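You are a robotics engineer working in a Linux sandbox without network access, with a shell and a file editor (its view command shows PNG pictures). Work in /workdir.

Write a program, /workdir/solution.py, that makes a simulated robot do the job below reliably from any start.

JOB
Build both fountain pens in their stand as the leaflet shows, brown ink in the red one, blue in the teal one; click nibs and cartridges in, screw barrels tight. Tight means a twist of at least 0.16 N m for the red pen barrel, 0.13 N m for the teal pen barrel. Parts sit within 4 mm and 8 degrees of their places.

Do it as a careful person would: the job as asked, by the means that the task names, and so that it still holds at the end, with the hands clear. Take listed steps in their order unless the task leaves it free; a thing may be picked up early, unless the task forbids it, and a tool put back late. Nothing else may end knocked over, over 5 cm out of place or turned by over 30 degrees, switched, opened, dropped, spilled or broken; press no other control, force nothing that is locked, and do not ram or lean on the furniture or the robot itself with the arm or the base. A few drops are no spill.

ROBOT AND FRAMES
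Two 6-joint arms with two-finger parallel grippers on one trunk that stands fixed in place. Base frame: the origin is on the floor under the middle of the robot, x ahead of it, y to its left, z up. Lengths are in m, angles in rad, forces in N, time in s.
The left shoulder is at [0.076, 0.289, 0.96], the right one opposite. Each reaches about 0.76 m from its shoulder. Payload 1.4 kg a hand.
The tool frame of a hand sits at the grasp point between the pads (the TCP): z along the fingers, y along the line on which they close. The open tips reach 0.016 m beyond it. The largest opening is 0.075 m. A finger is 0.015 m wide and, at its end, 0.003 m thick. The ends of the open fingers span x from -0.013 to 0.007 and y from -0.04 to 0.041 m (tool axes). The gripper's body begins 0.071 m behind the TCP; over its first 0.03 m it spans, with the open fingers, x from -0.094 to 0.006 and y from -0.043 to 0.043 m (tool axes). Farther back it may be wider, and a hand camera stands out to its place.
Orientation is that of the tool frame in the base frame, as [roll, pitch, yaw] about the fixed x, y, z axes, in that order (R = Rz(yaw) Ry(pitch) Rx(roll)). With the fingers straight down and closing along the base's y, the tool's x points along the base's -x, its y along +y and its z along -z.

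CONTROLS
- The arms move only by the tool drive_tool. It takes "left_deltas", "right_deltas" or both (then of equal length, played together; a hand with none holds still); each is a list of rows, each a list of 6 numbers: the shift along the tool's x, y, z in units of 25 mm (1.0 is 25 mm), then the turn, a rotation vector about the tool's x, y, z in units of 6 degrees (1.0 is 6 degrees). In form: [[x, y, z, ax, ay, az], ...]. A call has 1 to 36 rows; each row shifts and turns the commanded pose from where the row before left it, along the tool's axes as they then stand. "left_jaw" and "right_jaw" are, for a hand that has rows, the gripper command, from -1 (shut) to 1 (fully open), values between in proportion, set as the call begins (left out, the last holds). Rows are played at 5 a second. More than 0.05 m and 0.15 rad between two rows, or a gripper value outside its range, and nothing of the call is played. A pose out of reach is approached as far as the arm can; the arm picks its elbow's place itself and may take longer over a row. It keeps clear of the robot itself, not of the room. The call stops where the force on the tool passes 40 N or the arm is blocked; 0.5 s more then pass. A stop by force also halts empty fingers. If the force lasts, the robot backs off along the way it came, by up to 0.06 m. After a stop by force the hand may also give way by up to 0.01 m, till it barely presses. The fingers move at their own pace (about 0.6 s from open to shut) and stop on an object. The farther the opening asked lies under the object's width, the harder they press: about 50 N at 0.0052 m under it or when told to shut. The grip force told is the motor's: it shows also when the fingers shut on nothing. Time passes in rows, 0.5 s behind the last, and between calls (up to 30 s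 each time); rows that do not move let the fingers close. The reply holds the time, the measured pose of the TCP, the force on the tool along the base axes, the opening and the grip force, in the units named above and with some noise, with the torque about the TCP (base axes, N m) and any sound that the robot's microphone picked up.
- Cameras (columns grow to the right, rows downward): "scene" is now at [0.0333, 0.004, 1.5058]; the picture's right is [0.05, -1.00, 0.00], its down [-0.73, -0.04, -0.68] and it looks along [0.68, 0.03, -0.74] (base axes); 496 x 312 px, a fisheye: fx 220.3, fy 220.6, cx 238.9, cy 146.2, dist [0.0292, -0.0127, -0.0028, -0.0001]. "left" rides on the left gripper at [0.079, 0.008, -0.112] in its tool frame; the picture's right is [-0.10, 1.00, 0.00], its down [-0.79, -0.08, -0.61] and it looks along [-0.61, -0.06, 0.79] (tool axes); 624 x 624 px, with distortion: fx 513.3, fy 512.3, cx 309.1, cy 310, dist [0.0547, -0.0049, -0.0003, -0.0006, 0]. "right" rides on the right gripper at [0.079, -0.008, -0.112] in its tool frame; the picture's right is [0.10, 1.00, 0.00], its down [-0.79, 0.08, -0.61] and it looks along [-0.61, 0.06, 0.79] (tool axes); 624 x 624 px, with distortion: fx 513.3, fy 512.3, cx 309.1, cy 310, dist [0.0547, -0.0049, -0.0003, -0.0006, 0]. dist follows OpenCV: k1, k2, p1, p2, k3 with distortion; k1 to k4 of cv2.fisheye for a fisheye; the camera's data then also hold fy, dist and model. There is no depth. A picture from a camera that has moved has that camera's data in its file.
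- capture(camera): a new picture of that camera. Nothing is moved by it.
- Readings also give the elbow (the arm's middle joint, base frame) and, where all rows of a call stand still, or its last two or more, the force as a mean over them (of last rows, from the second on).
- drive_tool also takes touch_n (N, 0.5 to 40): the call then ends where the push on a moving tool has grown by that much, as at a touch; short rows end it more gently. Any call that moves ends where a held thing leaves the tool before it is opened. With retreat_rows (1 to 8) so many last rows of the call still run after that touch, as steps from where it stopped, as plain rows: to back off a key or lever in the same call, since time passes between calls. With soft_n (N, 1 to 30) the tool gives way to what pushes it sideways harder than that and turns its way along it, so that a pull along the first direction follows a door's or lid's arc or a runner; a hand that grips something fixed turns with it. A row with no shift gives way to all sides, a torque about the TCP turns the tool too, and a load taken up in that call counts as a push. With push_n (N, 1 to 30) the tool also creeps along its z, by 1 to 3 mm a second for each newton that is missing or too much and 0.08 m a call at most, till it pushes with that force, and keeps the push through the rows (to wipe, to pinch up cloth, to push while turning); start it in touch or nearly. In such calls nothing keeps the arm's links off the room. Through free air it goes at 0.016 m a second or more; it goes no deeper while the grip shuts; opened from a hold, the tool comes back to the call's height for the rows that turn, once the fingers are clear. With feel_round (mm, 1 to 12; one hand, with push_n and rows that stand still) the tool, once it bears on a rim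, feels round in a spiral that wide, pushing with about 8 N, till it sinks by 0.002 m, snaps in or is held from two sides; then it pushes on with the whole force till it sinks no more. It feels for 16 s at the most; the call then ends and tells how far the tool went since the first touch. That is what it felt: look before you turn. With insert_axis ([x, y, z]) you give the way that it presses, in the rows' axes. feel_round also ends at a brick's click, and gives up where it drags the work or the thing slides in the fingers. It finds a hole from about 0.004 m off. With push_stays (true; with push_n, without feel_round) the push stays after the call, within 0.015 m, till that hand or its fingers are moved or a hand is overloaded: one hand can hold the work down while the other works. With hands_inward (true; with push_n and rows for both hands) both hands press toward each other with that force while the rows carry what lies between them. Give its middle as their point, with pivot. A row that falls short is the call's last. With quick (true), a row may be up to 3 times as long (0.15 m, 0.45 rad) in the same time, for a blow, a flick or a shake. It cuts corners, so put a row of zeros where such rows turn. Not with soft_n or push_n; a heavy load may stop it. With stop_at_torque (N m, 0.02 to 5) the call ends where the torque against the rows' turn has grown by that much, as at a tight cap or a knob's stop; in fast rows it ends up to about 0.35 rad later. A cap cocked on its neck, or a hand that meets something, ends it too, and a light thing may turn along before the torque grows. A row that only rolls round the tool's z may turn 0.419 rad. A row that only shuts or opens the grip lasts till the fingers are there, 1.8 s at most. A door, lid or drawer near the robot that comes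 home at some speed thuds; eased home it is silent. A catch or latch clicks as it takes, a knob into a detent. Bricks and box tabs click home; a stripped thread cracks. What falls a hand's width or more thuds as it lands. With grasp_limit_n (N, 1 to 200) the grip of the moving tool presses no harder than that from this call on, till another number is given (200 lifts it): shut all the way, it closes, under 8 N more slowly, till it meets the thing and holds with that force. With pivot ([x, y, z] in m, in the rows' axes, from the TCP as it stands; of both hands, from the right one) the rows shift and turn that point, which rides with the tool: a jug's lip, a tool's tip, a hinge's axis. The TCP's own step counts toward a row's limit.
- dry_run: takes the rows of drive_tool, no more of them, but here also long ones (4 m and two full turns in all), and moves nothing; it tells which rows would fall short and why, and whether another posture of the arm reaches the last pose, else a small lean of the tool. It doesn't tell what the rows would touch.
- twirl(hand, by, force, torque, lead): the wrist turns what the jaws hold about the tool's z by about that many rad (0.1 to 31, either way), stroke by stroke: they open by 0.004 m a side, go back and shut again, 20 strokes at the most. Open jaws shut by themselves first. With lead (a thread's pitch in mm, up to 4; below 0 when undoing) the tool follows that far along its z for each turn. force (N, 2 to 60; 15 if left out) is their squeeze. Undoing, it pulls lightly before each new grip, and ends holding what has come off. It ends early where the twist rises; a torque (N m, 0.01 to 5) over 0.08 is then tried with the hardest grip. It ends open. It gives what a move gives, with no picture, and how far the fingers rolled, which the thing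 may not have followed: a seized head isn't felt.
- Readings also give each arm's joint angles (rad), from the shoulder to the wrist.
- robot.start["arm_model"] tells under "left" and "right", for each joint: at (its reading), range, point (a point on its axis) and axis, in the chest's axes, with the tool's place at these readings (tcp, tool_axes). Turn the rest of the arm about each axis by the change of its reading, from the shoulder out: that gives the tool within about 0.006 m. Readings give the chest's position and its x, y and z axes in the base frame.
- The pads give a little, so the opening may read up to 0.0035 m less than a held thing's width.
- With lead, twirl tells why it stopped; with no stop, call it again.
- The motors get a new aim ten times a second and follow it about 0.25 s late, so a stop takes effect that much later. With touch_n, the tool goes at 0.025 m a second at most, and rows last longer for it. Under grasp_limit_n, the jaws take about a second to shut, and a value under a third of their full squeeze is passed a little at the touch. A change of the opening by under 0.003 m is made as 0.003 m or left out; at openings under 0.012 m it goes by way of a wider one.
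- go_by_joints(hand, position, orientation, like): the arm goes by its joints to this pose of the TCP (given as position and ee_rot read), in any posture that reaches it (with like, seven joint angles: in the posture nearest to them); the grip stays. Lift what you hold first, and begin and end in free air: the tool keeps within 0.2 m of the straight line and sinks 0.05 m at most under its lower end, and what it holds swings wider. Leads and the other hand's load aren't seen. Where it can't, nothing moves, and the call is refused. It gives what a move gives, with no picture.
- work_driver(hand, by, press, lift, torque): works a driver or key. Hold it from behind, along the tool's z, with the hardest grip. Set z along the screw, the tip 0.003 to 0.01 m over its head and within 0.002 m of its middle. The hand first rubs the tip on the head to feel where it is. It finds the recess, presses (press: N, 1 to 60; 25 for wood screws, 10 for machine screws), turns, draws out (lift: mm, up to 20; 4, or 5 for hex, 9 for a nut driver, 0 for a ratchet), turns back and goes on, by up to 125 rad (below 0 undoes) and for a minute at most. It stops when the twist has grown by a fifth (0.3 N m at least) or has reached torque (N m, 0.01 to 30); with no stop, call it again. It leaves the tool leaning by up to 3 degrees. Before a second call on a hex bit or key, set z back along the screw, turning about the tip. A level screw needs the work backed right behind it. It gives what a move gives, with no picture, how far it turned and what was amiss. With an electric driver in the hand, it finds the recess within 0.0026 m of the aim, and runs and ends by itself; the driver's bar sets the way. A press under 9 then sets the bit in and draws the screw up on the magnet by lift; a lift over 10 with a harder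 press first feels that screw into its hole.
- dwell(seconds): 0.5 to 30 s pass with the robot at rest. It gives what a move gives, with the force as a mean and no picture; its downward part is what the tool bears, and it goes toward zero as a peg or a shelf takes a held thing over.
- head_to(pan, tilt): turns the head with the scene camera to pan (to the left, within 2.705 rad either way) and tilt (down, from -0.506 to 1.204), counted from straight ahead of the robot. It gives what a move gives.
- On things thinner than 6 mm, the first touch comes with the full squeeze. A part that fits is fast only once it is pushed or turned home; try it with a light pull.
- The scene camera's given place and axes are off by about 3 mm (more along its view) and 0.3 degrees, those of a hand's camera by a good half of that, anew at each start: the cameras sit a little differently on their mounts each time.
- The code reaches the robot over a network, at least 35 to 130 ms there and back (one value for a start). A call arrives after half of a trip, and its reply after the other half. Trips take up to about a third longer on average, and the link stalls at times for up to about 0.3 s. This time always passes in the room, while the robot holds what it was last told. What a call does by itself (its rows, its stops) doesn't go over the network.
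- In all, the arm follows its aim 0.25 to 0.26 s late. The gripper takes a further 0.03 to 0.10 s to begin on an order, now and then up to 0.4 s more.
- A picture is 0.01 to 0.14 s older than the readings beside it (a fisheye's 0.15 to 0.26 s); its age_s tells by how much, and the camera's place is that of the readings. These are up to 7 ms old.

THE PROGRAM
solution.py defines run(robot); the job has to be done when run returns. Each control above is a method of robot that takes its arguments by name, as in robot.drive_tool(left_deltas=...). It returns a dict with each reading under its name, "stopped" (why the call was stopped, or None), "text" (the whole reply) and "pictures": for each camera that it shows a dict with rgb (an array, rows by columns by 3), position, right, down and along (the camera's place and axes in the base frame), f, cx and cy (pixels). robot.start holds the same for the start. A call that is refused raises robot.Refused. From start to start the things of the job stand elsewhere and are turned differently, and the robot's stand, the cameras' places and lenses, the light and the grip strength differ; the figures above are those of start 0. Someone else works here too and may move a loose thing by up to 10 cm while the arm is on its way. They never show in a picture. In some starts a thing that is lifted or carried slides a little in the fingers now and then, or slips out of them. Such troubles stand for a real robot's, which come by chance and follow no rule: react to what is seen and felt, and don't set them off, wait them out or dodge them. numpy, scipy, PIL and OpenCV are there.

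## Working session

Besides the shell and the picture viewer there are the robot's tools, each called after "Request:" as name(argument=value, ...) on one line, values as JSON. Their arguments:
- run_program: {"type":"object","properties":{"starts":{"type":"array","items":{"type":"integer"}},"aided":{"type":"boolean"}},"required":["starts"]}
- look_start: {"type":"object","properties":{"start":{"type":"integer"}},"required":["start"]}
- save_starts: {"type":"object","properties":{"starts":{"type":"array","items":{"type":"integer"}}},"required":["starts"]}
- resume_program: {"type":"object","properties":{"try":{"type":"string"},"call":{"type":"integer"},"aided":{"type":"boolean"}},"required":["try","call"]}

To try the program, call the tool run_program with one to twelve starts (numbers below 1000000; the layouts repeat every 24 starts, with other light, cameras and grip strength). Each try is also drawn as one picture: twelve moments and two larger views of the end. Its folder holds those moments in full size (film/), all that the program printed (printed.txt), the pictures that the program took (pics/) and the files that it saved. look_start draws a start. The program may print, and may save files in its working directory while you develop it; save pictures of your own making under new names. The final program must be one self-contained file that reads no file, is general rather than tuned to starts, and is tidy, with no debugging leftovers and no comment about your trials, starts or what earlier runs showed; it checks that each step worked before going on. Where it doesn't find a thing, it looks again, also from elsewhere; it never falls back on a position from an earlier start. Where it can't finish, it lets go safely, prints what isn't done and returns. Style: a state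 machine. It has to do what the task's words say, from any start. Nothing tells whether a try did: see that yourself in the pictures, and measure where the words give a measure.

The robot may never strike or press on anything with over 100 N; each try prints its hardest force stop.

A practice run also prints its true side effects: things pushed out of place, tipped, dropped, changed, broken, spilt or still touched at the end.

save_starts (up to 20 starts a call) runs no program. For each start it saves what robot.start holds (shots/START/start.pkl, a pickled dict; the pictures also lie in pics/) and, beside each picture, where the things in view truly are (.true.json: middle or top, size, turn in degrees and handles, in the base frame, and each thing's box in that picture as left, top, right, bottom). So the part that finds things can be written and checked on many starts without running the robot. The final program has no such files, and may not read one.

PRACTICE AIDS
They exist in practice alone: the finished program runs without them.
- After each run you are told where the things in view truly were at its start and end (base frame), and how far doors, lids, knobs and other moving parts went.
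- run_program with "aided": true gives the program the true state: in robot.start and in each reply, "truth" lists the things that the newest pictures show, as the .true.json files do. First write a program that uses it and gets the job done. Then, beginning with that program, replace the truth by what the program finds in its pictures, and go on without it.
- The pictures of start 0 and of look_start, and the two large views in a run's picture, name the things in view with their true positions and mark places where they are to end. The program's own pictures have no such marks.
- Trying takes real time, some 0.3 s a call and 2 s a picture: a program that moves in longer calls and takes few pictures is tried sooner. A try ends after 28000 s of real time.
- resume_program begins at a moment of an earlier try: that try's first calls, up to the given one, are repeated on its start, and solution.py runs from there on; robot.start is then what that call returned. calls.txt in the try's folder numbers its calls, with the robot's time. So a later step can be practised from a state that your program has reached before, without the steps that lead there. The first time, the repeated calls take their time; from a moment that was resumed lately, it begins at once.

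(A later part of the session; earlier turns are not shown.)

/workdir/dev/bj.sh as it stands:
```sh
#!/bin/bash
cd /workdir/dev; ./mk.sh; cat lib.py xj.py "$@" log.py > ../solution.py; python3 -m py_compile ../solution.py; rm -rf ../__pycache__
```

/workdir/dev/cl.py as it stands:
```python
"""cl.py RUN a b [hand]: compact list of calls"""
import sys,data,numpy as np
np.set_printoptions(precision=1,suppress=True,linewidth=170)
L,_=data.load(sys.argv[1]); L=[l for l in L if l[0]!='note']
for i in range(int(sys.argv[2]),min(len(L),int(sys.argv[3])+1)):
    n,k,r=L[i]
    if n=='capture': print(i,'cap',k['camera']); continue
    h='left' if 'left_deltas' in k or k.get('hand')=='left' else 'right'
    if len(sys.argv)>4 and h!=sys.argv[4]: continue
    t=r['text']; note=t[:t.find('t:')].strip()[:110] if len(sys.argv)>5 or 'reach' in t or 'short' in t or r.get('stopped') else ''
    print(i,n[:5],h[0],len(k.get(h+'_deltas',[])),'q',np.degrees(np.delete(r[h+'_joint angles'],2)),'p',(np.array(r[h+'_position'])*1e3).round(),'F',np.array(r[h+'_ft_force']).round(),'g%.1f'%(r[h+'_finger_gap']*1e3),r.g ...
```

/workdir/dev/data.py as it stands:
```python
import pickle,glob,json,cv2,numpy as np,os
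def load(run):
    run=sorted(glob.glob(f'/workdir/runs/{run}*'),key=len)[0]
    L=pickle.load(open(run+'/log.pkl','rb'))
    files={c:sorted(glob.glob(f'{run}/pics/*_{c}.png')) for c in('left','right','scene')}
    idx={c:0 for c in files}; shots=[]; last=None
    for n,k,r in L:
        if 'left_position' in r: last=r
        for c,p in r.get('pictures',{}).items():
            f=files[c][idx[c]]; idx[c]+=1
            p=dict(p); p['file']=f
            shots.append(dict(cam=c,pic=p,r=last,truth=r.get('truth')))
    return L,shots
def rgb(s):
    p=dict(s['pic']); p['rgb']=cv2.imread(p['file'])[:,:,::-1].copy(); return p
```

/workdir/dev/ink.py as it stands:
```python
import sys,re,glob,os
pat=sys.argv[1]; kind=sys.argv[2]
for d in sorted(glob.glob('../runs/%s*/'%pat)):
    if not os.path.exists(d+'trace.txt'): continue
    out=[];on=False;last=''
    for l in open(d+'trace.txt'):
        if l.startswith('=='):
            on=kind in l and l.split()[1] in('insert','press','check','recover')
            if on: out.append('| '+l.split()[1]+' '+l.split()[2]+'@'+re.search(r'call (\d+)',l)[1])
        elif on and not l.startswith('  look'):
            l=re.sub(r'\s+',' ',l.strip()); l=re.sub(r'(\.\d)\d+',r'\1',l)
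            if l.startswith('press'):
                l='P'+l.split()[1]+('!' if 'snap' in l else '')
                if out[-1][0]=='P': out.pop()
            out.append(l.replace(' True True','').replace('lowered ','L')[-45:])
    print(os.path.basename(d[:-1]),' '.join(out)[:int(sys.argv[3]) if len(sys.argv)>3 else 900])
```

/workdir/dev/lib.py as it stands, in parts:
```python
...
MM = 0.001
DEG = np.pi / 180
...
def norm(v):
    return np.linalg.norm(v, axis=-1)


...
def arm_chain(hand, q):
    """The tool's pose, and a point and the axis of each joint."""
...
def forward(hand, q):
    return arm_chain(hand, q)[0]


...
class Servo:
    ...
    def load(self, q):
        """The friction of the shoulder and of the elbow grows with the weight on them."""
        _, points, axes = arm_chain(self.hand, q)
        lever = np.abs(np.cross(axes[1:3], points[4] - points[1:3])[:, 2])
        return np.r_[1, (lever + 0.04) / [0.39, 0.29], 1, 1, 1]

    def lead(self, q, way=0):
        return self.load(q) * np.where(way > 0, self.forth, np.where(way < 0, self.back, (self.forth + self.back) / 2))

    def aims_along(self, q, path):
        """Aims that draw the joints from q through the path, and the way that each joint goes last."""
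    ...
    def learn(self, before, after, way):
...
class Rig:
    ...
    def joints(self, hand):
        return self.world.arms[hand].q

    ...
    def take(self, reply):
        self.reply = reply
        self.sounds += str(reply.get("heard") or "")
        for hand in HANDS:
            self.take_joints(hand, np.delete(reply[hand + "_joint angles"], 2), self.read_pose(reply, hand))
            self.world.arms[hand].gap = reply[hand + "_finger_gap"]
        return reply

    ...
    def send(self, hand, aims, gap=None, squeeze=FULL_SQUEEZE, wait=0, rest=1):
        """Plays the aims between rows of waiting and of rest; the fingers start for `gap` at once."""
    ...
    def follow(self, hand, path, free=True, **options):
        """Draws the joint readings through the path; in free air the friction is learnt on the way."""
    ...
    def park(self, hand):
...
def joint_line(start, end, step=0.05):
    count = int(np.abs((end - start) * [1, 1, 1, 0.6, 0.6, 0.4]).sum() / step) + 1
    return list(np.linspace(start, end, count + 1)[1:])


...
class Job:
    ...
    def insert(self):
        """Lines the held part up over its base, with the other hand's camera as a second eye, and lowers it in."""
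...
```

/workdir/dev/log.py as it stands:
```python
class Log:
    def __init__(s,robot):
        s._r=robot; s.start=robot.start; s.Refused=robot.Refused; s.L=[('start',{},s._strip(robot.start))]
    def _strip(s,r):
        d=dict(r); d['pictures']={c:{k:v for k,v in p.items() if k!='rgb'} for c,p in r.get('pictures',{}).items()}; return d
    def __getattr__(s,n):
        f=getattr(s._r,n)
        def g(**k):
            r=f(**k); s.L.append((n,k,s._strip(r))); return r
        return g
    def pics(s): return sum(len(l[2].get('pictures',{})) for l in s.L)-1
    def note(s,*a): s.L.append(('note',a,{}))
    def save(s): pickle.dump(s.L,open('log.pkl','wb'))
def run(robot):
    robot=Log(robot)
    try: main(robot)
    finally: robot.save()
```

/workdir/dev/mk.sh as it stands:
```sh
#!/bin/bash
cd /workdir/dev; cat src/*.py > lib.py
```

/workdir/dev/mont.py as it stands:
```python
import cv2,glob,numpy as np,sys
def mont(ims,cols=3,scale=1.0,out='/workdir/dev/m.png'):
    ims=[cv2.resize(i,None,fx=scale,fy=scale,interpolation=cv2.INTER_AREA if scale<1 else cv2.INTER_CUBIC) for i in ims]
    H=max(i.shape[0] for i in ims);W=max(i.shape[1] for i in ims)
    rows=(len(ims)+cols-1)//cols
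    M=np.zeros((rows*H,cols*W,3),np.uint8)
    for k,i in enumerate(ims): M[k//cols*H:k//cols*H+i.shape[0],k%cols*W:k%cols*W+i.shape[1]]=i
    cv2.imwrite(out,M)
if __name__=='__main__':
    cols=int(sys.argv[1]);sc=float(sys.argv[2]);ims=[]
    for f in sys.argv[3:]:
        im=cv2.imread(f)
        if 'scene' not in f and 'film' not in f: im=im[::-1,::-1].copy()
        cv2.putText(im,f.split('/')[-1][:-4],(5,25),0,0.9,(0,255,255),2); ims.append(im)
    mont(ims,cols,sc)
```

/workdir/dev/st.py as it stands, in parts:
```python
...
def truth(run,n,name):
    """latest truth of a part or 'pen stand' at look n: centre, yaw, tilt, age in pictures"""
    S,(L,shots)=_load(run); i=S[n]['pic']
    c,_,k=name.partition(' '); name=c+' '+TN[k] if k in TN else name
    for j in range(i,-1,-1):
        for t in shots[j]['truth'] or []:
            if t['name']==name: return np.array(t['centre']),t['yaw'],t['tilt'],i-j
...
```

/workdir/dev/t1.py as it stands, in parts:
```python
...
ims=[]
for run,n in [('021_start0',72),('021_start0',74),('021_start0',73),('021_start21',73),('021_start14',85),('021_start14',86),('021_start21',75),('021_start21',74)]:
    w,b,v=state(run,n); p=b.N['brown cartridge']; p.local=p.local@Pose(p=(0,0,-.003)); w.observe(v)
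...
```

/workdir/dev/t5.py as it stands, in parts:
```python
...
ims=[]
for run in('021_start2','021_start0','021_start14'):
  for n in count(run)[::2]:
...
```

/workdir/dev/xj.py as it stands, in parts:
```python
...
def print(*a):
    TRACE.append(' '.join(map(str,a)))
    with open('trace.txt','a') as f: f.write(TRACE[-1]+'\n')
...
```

```bash
cd /workdir/dev; cat ../runs/024_start5/trace.txt | cut -c1-110
```

```text
rest  |  0.41  0.40  0.37  0.33 | -1.52 -1.47 -1.46 -1.45
e     |  0.38  0.37  0.33  0.32 | -2.02 -1.94 -1.94 -1.93
j0    | -0.13 -0.13 -0.19 -0.21 | -2.50 -1.76 -1.67 -1.65
J0    |  0.99  0.24  0.19  0.17 | -1.87 -1.65 -1.58 -1.55
j5    | -0.34 -0.47 -0.45 -0.41 | -2.13 -1.97 -1.97 -1.90
J5    |  0.12 -0.26 -0.26 -0.30 | -2.07 -0.68 -0.62 -0.61
rest  |  0.88  0.89  0.83  0.80 | -2.21 -1.96 -1.98 -1.95
e     | -0.18 -0.19 -0.23 -0.32 | -3.66 -3.62 -3.57 -3.58
j0    | -0.24 -0.29 -0.32 -0.34 | -1.74 -1.73 -1.75 -1.63
J0    | -0.09 -0.17 -0.15 -0.13 | -2.50 -1.92 -1.61 -1.14
j5    |  0.89  0.76  0.58  0.53 | -1.44 -1.37 -1.37 -1.27
J5    |  1.34  1.18  1.19  0.90 | -1.23  0.07  0.26  0.07
n2 |  0.71  0.36 | -1.99 -0.20 |  1.51  0.63 | -0.40  0.00
n4 |  0.70  0.62 | -1.15  0.28 |  0.41 -0.20 | -1.35 -0.03
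n8 |  0.60  0.41 | -0.88 -0.23 |  0.61  0.51 | -0.21 -0.38
```

```bash
cd /workdir/dev; cat > y30.py <<'EOF'
class Y(Dev):
    def run(s):
        rig=s.rig; h='right'; rig.park('right'); rig.park('left'); sv=rig.servos[h]
        home=np.array([18,49,50,58,40,-76])*DEG
        rig.follow(h,joint_line(rig.joints(h),home,.09)); rng=np.random.default_rng(1)
        def uv(q):
            T,p,a=arm_chain(h,q); r=T.p-p[1]; return np.array([np.arctan2(T.p[1]+.3,T.p[0]-.06)*.53,norm(r-a[1]*(r@a[1])),T.p[2]])
        for n,size in((0,0),(1,[.25,0,0,0,.8,.8]),(3,[.25,0,0,0,.8,.8]),(1,[0,0,0,0,0,1.2])):
            E=[];B=[]
            for k in range(48):
                q=rig.joints(h); j=(2,3,1,2,3,1)[k%6]; d=np.zeros(6)
                d[j]=(rng.uniform(.3,1) if j>1 else 1.8)*DEG*np.sign(home[j]-q[j]+rng.normal()*.5*DEG)
                aims,way=sv.aims_along(q,[q+d]); a=aims[-1]
                aims+=[a-np.array(size)*DEG*np.sign(a-q-d),a]*n
                rig.send(h,aims,rest=2 if n==0 else 1); sv.learn(q,rig.joints(h),way)
                E.append(np.r_[j,(uv(rig.joints(h))-uv(q+d))/MM,(rig.joints(h)-q-d)[1:4]/DEG]); B.append((j,np.sign(d[j]),(sv.aim-rig.joints(h))[j]/DEG))
            E=np.array(E)[12:]; B=np.array(B)[12:]
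            print('flush',n,size)
            for j in(1,2,3): print('  j',j,'rms u,v,z',np.sqrt((E[E[:,0]==j,1:]**2).mean(0)),'lead',*['%.2f+-%.2f'%(B[(B[:,0]==j)&(B[:,1]==w),2].mean(),B[(B[:,0]==j)&(B[:,1]==w),2].std()) for w in(1,-1)])
JOB=Y
EOF
./bj.sh y30.py
```

```text
(no output)
```

Request:
run_program(starts=[5], aided=true)

```text
start 5: the program ran to its end; ended at 342 s after 198 calls; force stops 0; side effects: none; picture: runs/025_start5/film.png
truly, at the start (base frame, m): pen stand middle [0.492, -0.068, 0.756], turned 176.0 degrees; red desk pen cap middle [0.504, 0.22, 0.794], turned -10.0 degrees; teal desk pen cap middle [0.524, -0.202, 0.794], turned -10.0 degrees; red nib section middle [0.565, 0.127, 0.748], turned 31.0 degrees; brown ink cartridge middle [0.475, -0.194, 0.793], turned -10.0 degrees; red pen barrel middle [0.553, 0.211, 0.823], turned -10.0 degrees; teal nib section middle [0.584, 0.034, 0.748], turned -73.0 degrees; blue ink cartridge middle [0.454, 0.228, 0.793], turned -10.0 degrees; teal pen barrel middle [0.574, -0.21, 0.823], turned -10.0 degrees; pen part holder middle [0.5, -0.198, 0.772], turned -10.0 degrees; pen part holder middle [0.479, 0.224, 0.772], turned -10.0 degrees
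truly, at the end (base frame, m): pen stand middle [0.492, -0.068, 0.756], turned 176.0 degrees; red desk pen cap middle [0.504, 0.22, 0.794], turned -10.0 degrees; red pen barrel middle [0.553, 0.211, 0.823], turned -10.0 degrees; blue ink cartridge middle [0.454, 0.228, 0.793], turned -10.0 degrees; teal pen barrel middle [0.574, -0.21, 0.823], turned -10.0 degrees; pen leaflet middle [0.732, 0.031, 0.873], turned -89.0 degrees; pen part holder middle [0.5, -0.198, 0.772], turned -10.0 degrees; pen part holder middle [0.479, 0.224, 0.772], turned -10.0 degrees
0 troubles;   j 3 rms u,v,z [0.7  2.28 2.9  0.13 0.54 0.57] lead 3.15+-0.37 0.67+-0.34
```

```bash
cd /workdir/dev; cat ../runs/025_start5/trace.txt | cut -c1-110
```

```text
flush 0 0
  j 1 rms u,v,z [0.36 2.3  7.63 0.91 0.5  0.62] lead 1.86+-0.75 -2.07+-0.64
  j 2 rms u,v,z [0.43 2.   6.14 0.53 0.6  0.3 ] lead 0.55+-0.55 -1.01+-0.53
  j 3 rms u,v,z [0.52 1.21 0.99 0.08 0.16 0.4 ] lead 1.50+-0.41 -1.16+-0.29
flush 1 [0.25, 0, 0, 0, 0.8, 0.8]
  j 1 rms u,v,z [0.55 1.39 4.45 0.47 0.37 0.44] lead 0.88+-0.19 -2.42+-0.36
  j 2 rms u,v,z [0.65 1.92 4.13 0.17 0.79 0.39] lead 1.35+-0.56 0.04+-0.84
  j 3 rms u,v,z [0.5  1.75 2.41 0.22 0.72 0.63] lead 0.53+-0.65 -1.32+-0.32
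flush 3 [0.25, 0, 0, 0, 0.8, 0.8]
  j 1 rms u,v,z [0.75 1.23 5.11 0.48 0.35 0.25] lead 2.49+-0.47 -1.07+-0.61
  j 2 rms u,v,z [0.49 3.05 5.55 0.16 0.9  0.1 ] lead -2.07+-0.00 -2.42+-0.97
  j 3 rms u,v,z [0.81 3.26 2.61 0.19 0.2  0.91] lead 2.23+-0.50 0.69+-0.35
flush 1 [0, 0, 0, 0, 0, 1.2]
  j 1 rms u,v,z [0.56 1.34 4.27 0.45 0.61 0.67] lead 3.11+-0.20 -0.20+-0.44
  j 2 rms u,v,z [0.61 2.37 4.9  0.25 0.8  0.27] lead -2.90+-0.32 -4.51+-0.40
  j 3 rms u,v,z [0.7  2.28 2.9  0.13 0.54 0.57] lead 3.15+-0.37 0.67+-0.34
```

```bash
cd /workdir/dev; cat > y30.py <<'EOF'
class Y(Dev):
    def run(s):
        rig=s.rig; h='right'; rig.park('right'); rig.park('left'); sv=rig.servos[h]
        home=np.array([18,49,50,58,40,-76])*DEG
        rig.follow(h,joint_line(rig.joints(h),home,.09)); rng=np.random.default_rng(1)
        def uv(q):
            T,p,a=arm_chain(h,q); r=T.p-p[1]; return np.array([np.arctan2(T.p[1]+.3,T.p[0]-.06)*.53,norm(r-a[1]*(r@a[1])),T.p[2]])
        def direct(a):
            T=forward(h,a); t=rig.reply['t']
            r=rig.take(rig.robot.go_by_joints(hand=h,position=T.p.tolist(),orientation=Rotation.from_matrix(T.R).as_euler('xyz').tolist(),like=np.insert(a,2,0).tolist())); sv.aim=a
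            return r['t']-t
        for centre in(0,1):
            E=[];B=[]
            for k in range(48):
                q=rig.joints(h); j=(2,3,1,2,3,1)[k%6]; d=np.zeros(6)
                d[j]=(rng.uniform(.3,1) if j>1 else 1.8)*DEG*np.sign(home[j]-q[j]+rng.normal()*.5*DEG)
                aims,way=sv.aims_along(q,[q+d]); a=aims[-1]
                if centre: a=q+d+sv.lead(q,way)
                dt=direct(a); sv.learn(q,rig.joints(h),way)
                if k<9: print('%.1f'%dt,j,'%.2f'%(d[j]/DEG),(rig.joints(h)-q)/DEG,(a-rig.joints(h))/DEG)
                E.append(np.r_[j,(uv(rig.joints(h))-uv(q+d))/MM,(rig.joints(h)-q-d)[1:4]/DEG]); B.append((j,np.sign(d[j]),(sv.aim-rig.joints(h))[j]/DEG))
            E=np.array(E)[12:]; B=np.array(B)[12:]
            print('centre',centre)
            for j in(1,2,3): print('  j',j,'rms u,v,z',np.sqrt((E[E[:,0]==j,1:]**2).mean(0)),'lead',*['%.2f+-%.2f'%(B[(B[:,0]==j)&(B[:,1]==w),2].mean(),B[(B[:,0]==j)&(B[:,1]==w),2].std()) for w in(1,-1)])
JOB=Y
EOF
./bj.sh y30.py
```

```text
(no output)
```

Request:
run_program(starts=[5], aided=true)

```text
start 5: the program ran to its end; ended at 95 s after 102 calls; force stops 0; side effects: none; picture: runs/026_start5/film.png
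truly, at the start (base frame, m): pen stand middle [0.492, -0.068, 0.756], turned 176.0 degrees; red desk pen cap middle [0.504, 0.22, 0.794], turned -10.0 degrees; teal desk pen cap middle [0.524, -0.202, 0.794], turned -10.0 degrees; red nib section middle [0.565, 0.127, 0.748], turned 31.0 degrees; brown ink cartridge middle [0.475, -0.194, 0.793], turned -10.0 degrees; red pen barrel middle [0.553, 0.211, 0.823], turned -10.0 degrees; teal nib section middle [0.584, 0.034, 0.748], turned -73.0 degrees; blue ink cartridge middle [0.454, 0.228, 0.793], turned -10.0 degrees; teal pen barrel middle [0.574, -0.21, 0.823], turned -10.0 degrees; pen part holder middle [0.5, -0.198, 0.772], turned -10.0 degrees; pen part holder middle [0.479, 0.224, 0.772], turned -10.0 degrees
truly, at the end (base frame, m): pen stand middle [0.492, -0.068, 0.756], turned 176.0 degrees; red desk pen cap middle [0.504, 0.22, 0.794], turned -10.0 degrees; red nib section middle [0.565, 0.127, 0.748], turned 31.0 degrees; red pen barrel middle [0.553, 0.211, 0.823], turned -10.0 degrees; blue ink cartridge middle [0.454, 0.228, 0.793], turned -10.0 degrees; teal pen barrel middle [0.574, -0.21, 0.823], turned -10.0 degrees; pen leaflet middle [0.732, 0.031, 0.873], turned -89.0 degrees; pen part holder middle [0.5, -0.198, 0.772], turned -10.0 degrees; pen part holder middle [0.479, 0.224, 0.772], turned -10.0 degrees
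0 troubles;   j 3 rms u,v,z [0.39 1.21 0.88 0.08 0.28 0.41] lead 1.39+-0.34 -2.01+-0.25
```

```bash
cd /workdir/dev; cat ../runs/026_start5/trace.txt | sed 's/  */ /g' | cut -c1-110
```

```text
0.7 2 0.66 [ 0.04 0.19 0.66 0.23 -0.11 -0.14] [ 0.29 1.22 0.94 -1.02 -0.55 -0.29]
0.8 3 -0.40 [ 0.01 -0.06 0.3 -0.1 0.05 0.08] [ 0.28 1.29 0.64 -1.38 -0.6 -0.37]
0.8 1 1.80 [ 0.01 1.36 0.42 -0.54 -0.03 -0.03] [ 0.26 1.94 0.22 -0.85 -0.58 -0.34]
0.8 2 -0.60 [ 0.01 0.2 -0.06 -0.49 0.02 0.1 ] [ 0.25 1.75 -1.74 -0.35 -0.6 -0.44]
0.8 3 0.59 [-0.01 -0.01 -0.29 0.18 -0.03 -0.02] [ 0.26 1.76 -1.45 1.67 -0.57 -0.43]
0.8 1 -1.80 [ 0.02 -1.72 -0.44 0.76 0.07 -0.06] [ 0.24 -2.44 -1.01 0.91 -0.64 -0.37]
0.8 2 -0.83 [-0.04 -0.46 -0.71 -0.1 -0.08 0.06] [ 0.29 -1.98 -1.65 1.01 -0.56 -0.42]
0.8 3 0.53 [ 0.04 -0.41 0.02 0.19 0.05 -0.08] [ 0.25 -1.57 -1.67 1.73 -0.61 -0.34]
0.8 1 1.80 [ 0.01 1.67 -0.45 0.32 -0.09 0.03] [ 0.24 1.93 -1.22 1.41 -0.53 -0.37]
centre 0
 j 1 rms u,v,z [0.39 1.7 3.6 0.38 0.37 0.45] lead 1.85+-0.22 -2.40+-0.34
 j 2 rms u,v,z [0.46 2.2 7.07 0.61 0.4 0.4 ] lead 0.05+-0.27 -1.51+-0.35
 j 3 rms u,v,z [0.34 1.56 1.68 0.05 0.29 0.32] lead 1.66+-0.26 -1.36+-0.29
0.7 2 0.47 [-0.05 -0.41 -0.01 -0.02 0.07 0.06] [0.04 0.19 0.67 0.14 0.03 0.01]
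0.8 3 -0.45 [-0.06 -0.04 0.07 -0.43 -0.01 -0.01] [ 0.05 -0.18 -0.63 -1.4 0.11 0.09]
0.8 1 1.80 [ 0. 2.26 0.15 -0.46 -0.03 0.02] [-0.01 1.53 -0.72 0.57 0.12 0.06]
0.8 2 0.88 [ 0.02 0.19 -0.24 0.17 -0.04 0.01] [-0.03 -0.63 1.82 -0.06 0.14 0.06]
0.8 3 0.56 [ 0.04 -0.05 0.22 0.42 0.02 -0.01] [-0.05 -0.39 -0.44 1.76 0.08 0.09]
0.8 1 -1.80 [-0.1 -1.9 -0.12 0.63 -0.01 0.01] [ 0.09 -2.45 -0.1 -0.49 0.1 0.06]
0.8 2 0.43 [ 0.02 -0.26 0.81 0.16 0.01 -0.06] [-0.03 -0.14 0.99 -0.03 0.08 0.14]
0.8 3 -0.30 [-0.06 -0.04 0.38 -0.3 0.01 0.01] [ 0.05 -0.37 -0.73 -1.38 0.08 0.07]
0.8 1 1.80 [ 0.03 2.28 0.21 -0.15 0.01 -0.03] [-0.04 1.18 -0.55 0.29 0.08 0.11]
centre 1
 j 1 rms u,v,z [0.3 0.96 3.3 0.3 0.22 0.26] lead 1.48+-0.25 -2.53+-0.19
 j 2 rms u,v,z [0.41 1.61 4.13 0.28 0.52 0.07] lead 0.97+-0.32 -1.13+-0.41
 j 3 rms u,v,z [0.39 1.21 0.88 0.08 0.28 0.41] lead 1.39+-0.34 -2.01+-0.25
```

```bash
cd /workdir/dev
for r in 022_start0 022_start5; do awk '/^== press blue/{n++} n==1' ../runs/$r/trace.txt | head -16 | cut -c1-100| sed 's/  */ /g'; done; export OMP_NUM_THREADS=1; python cl.py 022_start0 293 305 | cut -c1-120;  python cl.py 022_start5 309 320 | cut -c1-120
```

```text
== press blue cartridge call 294 t 548 cpu 34
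press 5 [10.6 7. 4.9] 
press 9 [6. 4.8 5.1] 
press 13 [8.1 4.8 9.8] 
press 16 [ 5. 2.6 12.3] 
press 19 [ 5.1 3.3 14.3] 
press 22 [ 1.4 0.7 15.3] 
press 25 [ 1.3 -0.3 16.8] 
press 28 [-7.3 -6.3 17.5] 
blue cartridge: it did not click under 28 N
== recover blue cartridge call 306 t 564 cpu 34
== survey blue cartridge call 312 t 573 cpu 34
== pick brown cartridge call 317 t 592 cpu 34
 look 87 l d [-0.3 -0.5 0.8] teabar:89 hol:80 brocar:100
 look 88 l d [-0.2 -0.3 0.6] teabar:87 hol:78 brocar:81
brown cartridge: the fingers do not get to their place
== press blue cartridge call 310 t 543 cpu 44
press 5 [-6.8 6.9 7.2] 
press 9 [-5.6 5.9 10.6] 
press 13 [-6.9 7.5 12.9] 
press 16 [-4.8 4.1 18.2] 
press 19 [-3.7 3.3 20.6] 
press 22 [-3. 2.6 23.1] 
press 25 [-6.1 4.6 25.6] 
blue cartridge: it did not click under 25 N
== recover blue cartridge call 321 t 558 cpu 44
== survey blue cartridge call 327 t 567 cpu 44
== check blue cartridge call 332 t 584 cpu 45
 look 97 r d [-0.9 -0.4 -0.1] sta:96 teanib:87 rednib:64 blucar:96 redcap:88 teacap:94 brocar:71 re
check blue cartridge [-0.17 -0.08 3.03]
293 drive r 5 q [ 31.3  61.8  40.1  50.9 110.7  37.1] p [576. -26. 864.] F [3. 2. 5.] g6.1  
294 cap left
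295 drive r 4 q [ 31.5  60.7  42.4  49.8 110.8  37.4] p [573. -26. 863.] F [11.  7.  5.] g6.1  
296 drive r 3 q [ 31.5  60.8  42.5  49.8 110.6  37.4] p [572. -26. 862.] F [6. 5. 5.] g6.1  
297 drive r 3 q [ 31.6  60.4  43.5  49.7 110.5  37.3] p [569. -26. 860.] F [ 8.  5. 10.] g6.1  
298 drive r 3 q [ 31.6  60.4  43.7  49.8 110.5  37.3] p [568. -27. 859.] F [ 5.  3. 12.] g6.1  
299 drive r 3 q [ 31.7  60.4  44.   49.8 110.4  37.4] p [566. -27. 857.] F [ 5.  3. 14.] g6.1  
300 drive r 3 q [ 31.7  60.4  44.1  49.5 110.4  37.6] p [567. -26. 857.] F [ 1.  1. 15.] g6.1  
301 drive r 3 q [ 31.7  60.6  44.3  47.9 110.3  37.9] p [571. -22. 856.] F [ 1. -0. 17.] g6.1  
302 drive r 3 q [ 31.6  61.1  44.   47.2 110.4  38. ] p [574. -22. 854.] F [-7. -6. 18.] g6.1  
303 drive r 7 q [ 31.4  60.7  42.7  48.9 110.9  37.6] p [575. -26. 862.] F [ 0.  1. -1.] g6.1 snap 
304 drive r 2 q [ 31.3  60.7  42.7  48.9 111.   37.6] p [575. -26. 862.] F [4. 2. 1.] g6.1  
305 drive r 2 q [ 31.3  60.8  42.8  48.9 111.   37.6] p [575. -26. 862.] F [ 0. -0. -1.] g23.0  
309 drive l 5 q [42.7 50.9 58.5 47.6 89.2  3.4] p [445. -63. 864.] F [ 3. -4.  6.] g6.0  
310 cap right
311 drive l 4 q [43.  51.3 58.3 47.7 89.4  3.5] p [444. -64. 861.] F [-7.  7.  7.] g6.0  
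312 drive l 3 q [43.2 51.7 57.7 48.1 89.5  3.4] p [443. -65. 860.] F [-6.  6. 11.] g6.0  
313 drive l 3 q [43.2 52.2 57.2 48.6 89.5  3.4] p [443. -65. 858.] F [-7.  8. 13.] g6.0  
314 drive l 3 q [43.1 52.3 57.2 48.7 89.5  3.4] p [443. -64. 857.] F [-5.  4. 18.] g6.0  
315 drive l 3 q [43.1 52.4 57.2 48.9 89.5  3.3] p [442. -63. 856.] F [-4.  3. 21.] g6.0  
316 drive l 3 q [43.2 52.4 57.3 48.4 89.5  3.5] p [443. -65. 856.] F [-3.  3. 23.] g6.0  
317 drive l 3 q [43.2 52.5 57.2 48.  89.5  3.5] p [444. -66. 856.] F [-6.  5. 26.] g6.0  
318 drive l 7 q [42.8 51.9 57.  49.1 89.2  3.4] p [445. -62. 862.] F [-3.  3. -1.] g6.0  
319 drive l 2 q [42.8 51.8 57.  49.  89.3  3.5] p [445. -62. 862.] F [ 6. -5.  2.] g6.0  
320 drive l 2 q [42.9 51.9 57.  49.1 89.4  3.5] p [444. -63. 862.] F [ 1. -0.  0.] g23.0  
```

```bash
cd /workdir/dev; cp -r src src_022; cat ed.py; cat > y30.py <<'EOF'
class Y(Dev):
    def run(s):
        rig=s.rig; h='right'; rig.park('right'); rig.park('left'); sv=rig.servos[h]
        home=np.array([18,49,50,58,40,-76])*DEG
        rig.follow(h,joint_line(rig.joints(h),home,.09)); rng=np.random.default_rng(2)
        def uv(q):
            T,p,a=arm_chain(h,q); r=T.p-p[1]; return np.array([np.arctan2(T.p[1]+.3,T.p[0]-.06)*.53,norm(r-a[1]*(r@a[1])),T.p[2]])
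        def direct(a):
            T=forward(h,a)
            rig.take(rig.robot.go_by_joints(hand=h,position=T.p.tolist(),orientation=Rotation.from_matrix(T.R).as_euler('xyz').tolist(),like=np.insert(a,2,0).tolist())); sv.aim=a
        direct(rig.joints(h)+sv.lead(rig.joints(h))); rec=[]
        for k in range(110):
            q=rig.joints(h); j=(2,3,1,0,4,2,3,1,5,3,1)[k%11]; d=np.zeros(6)
            d[j]=(rng.uniform(.15,.9)*(.4 if j==0 else 1) if j!=1 else 1.8)*DEG*np.sign(home[j]-q[j]+rng.normal()*.5*DEG)
            way=np.sign(d); a=q+d+sv.lead(q,way); slow=j==1 and k%2
            if slow: rig.send(h,[sv.aim+(a-sv.aim)*x for x in(.4,.5,.6,.7,.8,.9,1)],rest=2)
            else: direct(a)
            mid=rig.joints(h); direct(mid+sv.lead(mid)); end=rig.joints(h)
            rec.append((j,slow,q,d,a,mid,end))
        pickle.dump(rec,open('rec.pkl','wb'))
JOB=Y
EOF
./bj.sh y30.py
```

```text
import glob
def path(f): return glob.glob('/workdir/dev/src/'+f.replace('.py','')+'*.py')[0]
def sub(f,a,b,n=1):
    s=open(path(f)).read(); assert s.count(a)>=1,(f,a); assert n==0 or s.count(a)==n,(f,a,s.count(a)); open(path(f),'w').write(s.replace(a,b))
def cut(f,a,b,new):
    """replaces from a up to (not including) b"""
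    s=open(path(f)).read(); assert s.count(a)==1,(f,a,s.count(a)); i=s.index(a); j=s.index(b,i+1) if b else len(s); open(path(f),'w').write(s[:i]+new+s[j:])
```

Request:
run_program(starts=[5], aided=true)

```text
start 5: the program crashed; ended at 215 s after 227 calls; force stops 0; side effects: none; picture: runs/027_start5/film.png
truly, at the start (base frame, m): pen stand middle [0.492, -0.068, 0.756], turned 176.0 degrees; red desk pen cap middle [0.504, 0.22, 0.794], turned -10.0 degrees; teal desk pen cap middle [0.524, -0.202, 0.794], turned -10.0 degrees; red nib section middle [0.565, 0.127, 0.748], turned 31.0 degrees; brown ink cartridge middle [0.475, -0.194, 0.793], turned -10.0 degrees; red pen barrel middle [0.553, 0.211, 0.823], turned -10.0 degrees; teal nib section middle [0.584, 0.034, 0.748], turned -73.0 degrees; blue ink cartridge middle [0.454, 0.228, 0.793], turned -10.0 degrees; teal pen barrel middle [0.574, -0.21, 0.823], turned -10.0 degrees; pen part holder middle [0.5, -0.198, 0.772], turned -10.0 degrees; pen part holder middle [0.479, 0.224, 0.772], turned -10.0 degrees
truly, at the end (base frame, m): pen stand middle [0.492, -0.068, 0.756], turned 176.0 degrees; red desk pen cap middle [0.504, 0.22, 0.794], turned -10.0 degrees; red pen barrel middle [0.553, 0.211, 0.823], turned -10.0 degrees; blue ink cartridge middle [0.454, 0.228, 0.793], turned -10.0 degrees; teal pen barrel middle [0.574, -0.21, 0.823], turned -10.0 degrees; pen leaflet middle [0.732, 0.031, 0.873], turned -89.0 degrees; pen part holder middle [0.5, -0.198, 0.772], turned -10.0 degrees; pen part holder middle [0.479, 0.224, 0.772], turned -10.0 degrees
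Traceback (most recent call last):
  File "solution.py", line 2666, in run
    try: main(robot)
         ~~~~^^^^^^^
  File "solution.py", line 2628, in main
    finally: builtins.print(job.troubles,'troubles;',TRACE[-1][-300:]); pickle.dump(job.dump,open('dump.pkl','wb')); pickle.dump(job.states,open('states.pkl','wb'))
                                                     ~~~~~^^^^
IndexError: list index out of range
```

```bash
cd /workdir/dev; cat > t9.py <<'EOF'
import pickle,numpy as np,cv2
from lib import *
np.set_printoptions(precision=2,suppress=True,linewidth=170)
rec=pickle.load(open('../runs/027_start5/rec.pkl','rb')); h='right'
def v(q):
    T,p,a=arm_chain(h,q); r=T.p-p[1]; return norm(r-a[1]*(r@a[1]))
for j in range(6):
    for slow in(0,1):
        for w in(1,-1):
            R=[r for r in rec if r[0]==j and r[1]==slow and np.sign(r[3][j])==w]
            if not R: continue
            d=np.array([r[3] for r in R]); m=np.array([r[5]-r[2] for r in R]); e=np.array([r[6]-r[2] for r in R]); dv=np.array([v(r[5])-v(r[2]+r[3]) for r in R])/MM
            print(j,slow,w,len(R),'mid err',((m-d).mean(0)/DEG)[1:4],((m-d).std(0)/DEG)[1:4],'own %.2f %.2f'%((e-d)[:,j].mean()/DEG,(e-d)[:,j].std()/DEG),'spring',((e-m).mean(0)/DEG)[1:4],'v %.2f %.2f'%(dv.mean(),dv.std()))
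for j in(2,3):
    print(j,' '.join('%.2f>%.2f'%x for x in sorted((r[3][j]/DEG,(r[6]-r[2])[j]/DEG) for r in rec if r[0]==j)))
EOF
python t9.py
```

```text
0 0 1 8 mid err [ 0.   -0.03 -0.  ] [0.04 0.09 0.07] own -0.07 0.06 spring [0.   0.03 0.01] v 0.09 0.11
0 0 -1 2 mid err [-0.01 -0.   -0.02] [0.05 0.13 0.05] own -0.01 0.01 spring [ 0.02 -0.07  0.03] v 0.04 0.22
1 0 1 12 mid err [-0.59  0.19 -0.17] [0.21 0.06 0.05] own -0.25 0.28 spring [ 0.33 -0.11  0.1 ] v -0.04 0.21
1 0 -1 3 mid err [-0.32 -0.31  0.24] [0.11 0.03 0.05] own -0.73 0.28 spring [-0.4   0.16 -0.07] v 0.13 0.20
1 1 1 5 mid err [-0.18  0.19 -0.13] [0.28 0.08 0.04] own -0.25 0.30 spring [-0.07 -0.1   0.11] v -0.13 0.27
1 1 -1 10 mid err [-0.22 -0.19  0.17] [0.42 0.11 0.04] own -0.21 0.40 spring [ 0.01  0.08 -0.06] v 0.03 0.41
2 0 1 8 mid err [0.06 0.36 0.07] [0.03 0.54 0.04] own 0.59 0.46 spring [-0.04  0.22 -0.06] v -1.35 1.66
2 0 -1 12 mid err [-0.07 -0.03 -0.06] [0.03 0.37 0.07] own -0.16 0.36 spring [ 0.05 -0.13  0.03] v 0.31 1.18
3 0 1 14 mid err [-0.01  0.02 -0.14] [0.03 0.07 0.24] own -0.00 0.27 spring [0.   0.01 0.14] v 0.47 0.91
3 0 -1 16 mid err [ 0.01 -0.02  0.22] [0.04 0.07 0.31] own 0.07 0.35 spring [-0.01  0.01 -0.16] v -0.69 1.07
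4 0 1 6 mid err [ 0.01 -0.01  0.03] [0.04 0.09 0.04] own -0.24 0.09 spring [-0.04  0.07 -0.06] v -0.22 0.26
4 0 -1 4 mid err [ 0.   -0.03  0.01] [0.04 0.05 0.02] own 0.04 0.09 spring [-0.02  0.02 -0.  ] v 0.17 0.20
5 0 1 5 mid err [-0.01 -0.04  0.  ] [0.04 0.07 0.05] own -0.08 0.21 spring [-0.02  0.01 -0.03] v 0.23 0.13
5 0 -1 5 mid err [ 0.01 -0.02 -0.01] [0.05 0.09 0.09] own 0.15 0.19 spring [-0.03  0.08 -0.06] v -0.02 0.17
2 -0.87>-1.67 -0.87>-1.04 -0.81>-1.25 -0.81>-1.27 -0.80>-1.34 -0.64>-0.55 -0.48>-0.18 -0.42>-0.03 -0.37>-0.08 -0.29>-0.66 -0.23>-0.29 -0.22>-0.43 0.26>1.28 0.31>0.85 0.35>1.60 0.37>1.57 0.54>0.77 0.65>0.71 0.72>0.91 0.80>1.02
3 -0.88>-0.60 -0.77>-0.75 -0.77>-0.83 -0.76>-0.11 -0.67>-0.04 -0.58>-0.43 -0.58>-0.31 -0.49>-0.06 -0.44>-0.02 -0.35>-0.39 -0.34>-0.36 -0.30>-0.39 -0.30>-0.55 -0.22>-0.54 -0.19>-0.73 -0.18>-0.62 0.19>0.08 0.26>-0.03 0.26>-0.06 0.30>0.00 0.31>1.00 0.45>0.71 0.52>0.58 0.53>0.74 0.60>0.71 0.69>0.58 0.74>0.41 0.82>0.83 0.86>1.02 0.86>0.77
```

```bash
cd /workdir/dev; export OMP_NUM_THREADS=1; awk '/^== insert brown/{n++} n==1' ../runs/022_start0/trace.txt | head -16 | cut -c1-110| sed 's/  */ /g'; cat t6.py | head -20; grep -n SEAT_ROOM src/*.py | head -3
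```

```text
== insert brown cartridge call 349 t 654 cpu 37
 look 93 l d [-0.3 0.4 -1.4] rednib:78 sta:87 redcap:85 brocar:80
 look 94 r d [-0.7 0.3 0.3] redbar:96 teanib:85 sta:100 blucar:95 teacap:73 rednib:74 redcap:100 hol:100 br
 look 95 l d [ 0.3 0.4 -0.6] rednib:81 sta:86 redcap:75 brocar:73
 look 96 r d [-0.9 0.1 0.6] redbar:94 teanib:82 sta:100 teacap:81 blucar:100 rednib:71 redcap:100 hol:96 br
 look 97 l d [ 0.8 -0.3 -1.1] rednib:82 sta:90 redcap:75 brocar:80 teacap:65
 look 98 r d [-1. -0.1 0.5] redbar:96 teanib:84 sta:100 teacap:74 blucar:97 rednib:67 redcap:100 hol:96 bro
 look 99 r d [-1.3 0.1 0.1] redbar:94 teanib:84 sta:100 teacap:72 blucar:100 redcap:100 rednib:75 hol:100 b
lowered [-0.41 0.88 9.99] True True
 look 100 l d [0. 0.5 0.9] rednib:73 redcap:69 sta:78 brocar:78 teanib:73
 look 101 r d [-1.2 0.2 0.1] redbar:94 teanib:82 redcap:96 sta:100 rednib:63 blucar:100 teacap:71 hol:100 b
 look 102 l d [-0.1 0.6 -1.6] rednib:81 sta:85 redcap:71 brocar:75 teacap:77
 look 103 r d [-0.9 0.1 0.2] redbar:96 teanib:84 sta:100 redcap:97 blucar:91 teacap:78 rednib:69 hol:100
brown cartridge: it is not to be seen in the fingers
== recover brown cartridge call 373 t 688 cpu 41
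brown cartridge: the left arm does not reach that far
from st import *
import sys
run=sys.argv[1]; name=sys.argv[2]
for n in map(int,sys.argv[3].split(',')):
    w,b,v,seen=relook(run,n); p=b.N[name]
    t=truth(run,n,name); c=truth(run,n,p.base.name if p.kind is not CAP else 'pen stand')
    est=(w.pose(p).along(p.shape.length/2)-w.pose(p.base).along(p.base.shape.length/2 if p.kind is not CAP else .016))*1000
    print(n,'o' if v.camera==p.parent else 'H',seen.get(p),seen.get(p.base),'est',est.round(1),'true',((t[0]-c[0])*1000).round(0),'tilt %.1f/%s base %.1f/%s'%(angle_between(w.pose(p).axis,UP)/DEG,t[2],angle_between(w.pose(p.base).axis,UP)/DEG,c[2]),'off',(p.offset(w)*1000).round(1))
src/h_grips.py:80:SEAT_ROOM = 0.02
src/h_grips.py:89:    places = [part.place(world, rise) for rise in (part.kind.lowered, part.kind.entry + SEAT_ROOM)]
src/j_job.py:115:        self.go(hand, tool(kind.entry + SEAT_ROOM), tool(kind.lowered))
```

```bash
cd /workdir/dev; export OMP_NUM_THREADS=1; python t6.py 022_start0 "brown cartridge" 96,98,99,101,103 | sed 's/  */ /g'; python zz.py "red nib section" 66 22 5 o 022_start0:98,99,101,102,103 && echo ok
```

```text
96 H True True est [ 0.7 3. 55.1] true [ 1. 3. 55.] tilt 0.8/3 base 0.1/0 off [ 3.1 -0.3 16.1]
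98 H True True est [-0. -0.3 51.9] true [ 0. 0. 52.] tilt 1.2/3 base 0.1/0 off [-0.3 0.5 12.9]
99 H True True est [ 0.6 -0. 49.6] true [ 1. 0. 48.] tilt 0.3/1 base 2.6/2 off [-0.2 0.8 10.6]
101 H True True est [ 2.3 -0.7 48.3] true [ 3. 0. 48.] tilt 2.3/3 base 4.8/5 off [0.4 0.5 9.4]
103 H None True est [ 2.5 -1.9 48.5] true [ 2. -1. 48.] tilt 5.0/6 base 4.2/4 off [0.5 0.4 9.6]
ok
```

View /workdir/dev/m.png

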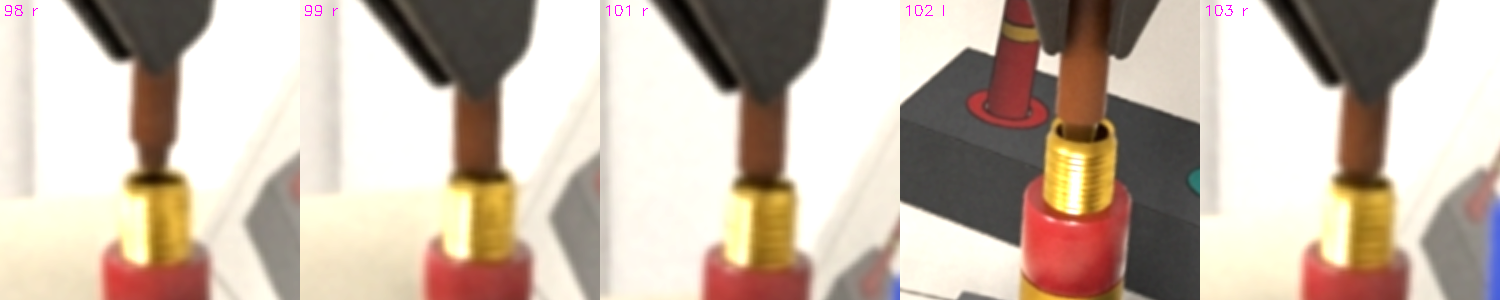

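```bash
cd /workdir/dev; export OMP_NUM_THREADS=1; cat > t10.py <<'EOF'
from st import *
import sys
run=sys.argv[1]; a,b=sys.argv[2],sys.argv[3]
for n in map(int,sys.argv[4].split(',')):
    t=truth(run,n,a); c=truth(run,n,b)
    print(n,'nib',(c[0]*1000).round(),c[2],'ink-nib',((t[0]-c[0])*1000).round(),t[2],end=' | ')
print()
EOF
python t10.py 022_start0 "brown cartridge" "red nib section" 98,99,100,101,102,103 | sed 's/  */ /g'; awk '/^== insert blue/{n++} n==1' ../runs/022_start0/trace.txt | head -14 | cut -c1-30| sed 's/  */ /g' | tr '\n' ' '; echo; awk '/^== insert blue/{n++} n>=1' ../runs/022_start10/trace.txt | grep -B1 "^lowered" | grep look | awk '{print $2}' | tr '\n' ','
```

```text
98 nib [574. 61. 800.] 0 ink-nib [ 0. 0. 52.] 3 | 99 nib [576. 61. 800.] 2 ink-nib [ 1. 0. 48.] 1 | 100 nib [577. 59. 815.] 5 ink-nib [ 3. 0. 48.] 3 | 101 nib [577. 59. 815.] 5 ink-nib [ 3. 0. 48.] 3 | 102 nib [577. 59. 804.] 4 ink-nib [ 2. -1. 48.] 6 | 103 nib [577. 59. 804.] 4 ink-nib [ 2. -1. 48.] 6 | 
== insert blue cartridge call  look 77 r d [-0.6 -0. -0.9]  look 78 l d [-0.1 0.2 0. ]  look 79 r d [ 0.3 -0.2 1.4]  look 80 l d [-0.2 -0.1 -0.2]  look 81 r d [-1.2 0.6 -1.9]  look 82 l d [-0.1 0.1 -0.5]  look 83 l d [-0.2 0. -0.5] lowered [ 0.3 0.25 10.24] Tr  look 84 r d [-0.6 0.8 1. ]  look 85 l d [-0.1 -0.1 -0.7]  look 86 l d [-0. -0.1 -0.8] lowered [ 1.26 -0.25 6.6 ] No == press blue cartridge call  
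83,88,93,98,103,110,115,120,125,
```

```bash
cd /workdir/dev; export OMP_NUM_THREADS=1; cat > t10.py <<'EOF'
from st import *
import sys,re
for run in ('021_start0','021_start14','021_start21','022_start10','022_start0'):
    lines=open('../runs/%s/trace.txt'%run).read().split('\n'); name=None
    for i,l in enumerate(lines):
        if l.startswith('== insert'): name=' '.join(l.split()[2:4])
        if l.startswith('lowered') and 'cartridge' in name and 'look' in lines[i+1]:
            n=int(lines[i-1].split()[1]); base='red nib section' if 'brown' in name else 'teal nib section'; out=[]
            try:
                for k in(n,n+2):
                    t=truth(run,k,name); c=truth(run,k,base); out.append('nibz %.0f t%d d %s t%d'%(c[0][2]*1000,c[2],((t[0]-c[0])*1000).round().astype(int),t[2]))
            except Exception as e: continue
            print(run[2:],n,re.sub(r'(\.\d)\d+',r'\1',re.sub(' +',' ',l[8:-10])),*out,sep=' | ')
EOF
python t10.py
```

```text
1_start0 | 77 | [-5. -3 | nibz 800 t5 d [ 1 -2 45] t1 | nibz 804 t1 d [ 0  0 45] t1
1_start0 | 80 | [-1.7 -5 | nibz 800 t5 d [ 1 -1 45] t2 | nibz 805 t0 d [ 0  0 45] t1
1_start0 | 83 | [-3.8 -1 | nibz 800 t3 d [ 0 -1 45] t1 | nibz 808 t1 d [ 1 -1 45] t1
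1_start0 | 86 | [-2.1 -1 | nibz 800 t2 d [ 1 -1 45] t1 | nibz 807 t2 d [ 0 -1 44] t1
1_start0 | 89 | [-1.7 -1 | nibz 800 t2 d [ 1 -1 45] t1 | nibz 807 t2 d [ 1 -1 44] t1
1_start14 | 89 | [ 2.3 -0 | nibz 800 t2 d [ 2  0 47] t1 | nibz 801 t2 d [ 0 -1 47] t1
1_start14 | 92 | [ 1.5 -2 | nibz 800 t2 d [ 0  0 45] t3 | nibz 802 t1 d [ 1  0 45] t3
1_start14 | 95 | [ 0.7 -3 | nibz 800 t2 d [ 1  0 45] t4 | nibz 802 t1 d [ 0  1 46] t3
1_start14 | 98 | [ 2.8 -0 | nibz 800 t3 d [ 1  1 45] t3 | nibz 802 t0 d [ 1  0 45] t3
1_start14 | 101 | [ 2.6 -0 | nibz 800 t2 d [ 1  1 45] t3 | nibz 803 t0 d [ 1  1 44] t3
1_start21 | 78 | [-0.8 -0 | nibz 800 t1 d [ 0  0 48] t4 | nibz 804 t2 d [-1  0 47] t3
1_start21 | 81 | [-3.3 -3 | nibz 800 t3 d [ 0 -1 46] t2 | nibz 810 t1 d [-1  0 46] t2
1_start21 | 84 | [-2.4 -4 | nibz 800 t3 d [ 1 -1 45] t2 | nibz 807 t1 d [ 0  0 44] t3
1_start21 | 87 | [-0.6 -2 | nibz 800 t2 d [ 1 -1 45] t3 | nibz 805 t1 d [-1  0 44] t2
1_start21 | 90 | [-1.9 -3 | nibz 800 t3 d [ 1 -1 44] t2 | nibz 804 t1 d [ 0  0 45] t2
2_start10 | 83 | [-0.4 2.2 10.3] | nibz 800 t6 d [-3  2 50] t3 | nibz 800 t0 d [-3  8 54] t5
2_start10 | 88 | [ 0.9 -1.4 9.5] | nibz 800 t1 d [ 1  2 49] t2 | nibz 800 t0 d [ 2  1 58] t2
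2_start10 | 93 | [ 0.7 2.7 11.5] | nibz 800 t5 d [-2  2 50] t3 | nibz 800 t0 d [ 0  6 52] t5
2_start10 | 98 | [-1.7 0.5 11.6] | nibz 800 t4 d [ 0 -2 50] t4 | nibz 800 t0 d [ 1  3 56] t4
2_start10 | 110 | [-0.7 1.6 10.9] | nibz 800 t5 d [-2  2 50] t3 | nibz 800 t0 d [ 2  6 57] t5
2_start10 | 115 | [-2.6 3.4 9.0] | nibz 800 t5 d [-3 -1 50] t2 | nibz 800 t0 d [ 6  9 58] t6
2_start10 | 120 | [ 1.2 1.8 10.6] | nibz 800 t5 d [-3  3 50] t2 | nibz 800 t0 d [ 3  7 55] t5
2_start0 | 83 | [ 0.3 0.2 10.2] | nibz 800 t2 d [ 2  0 48] t7 | nibz 806 t1 d [ 2 -1 48] t7
2_start0 | 99 | [-0.4 0.8 9.9] | nibz 800 t2 d [ 1  0 48] t1 | nibz 815 t5 d [ 3  0 48] t3
```

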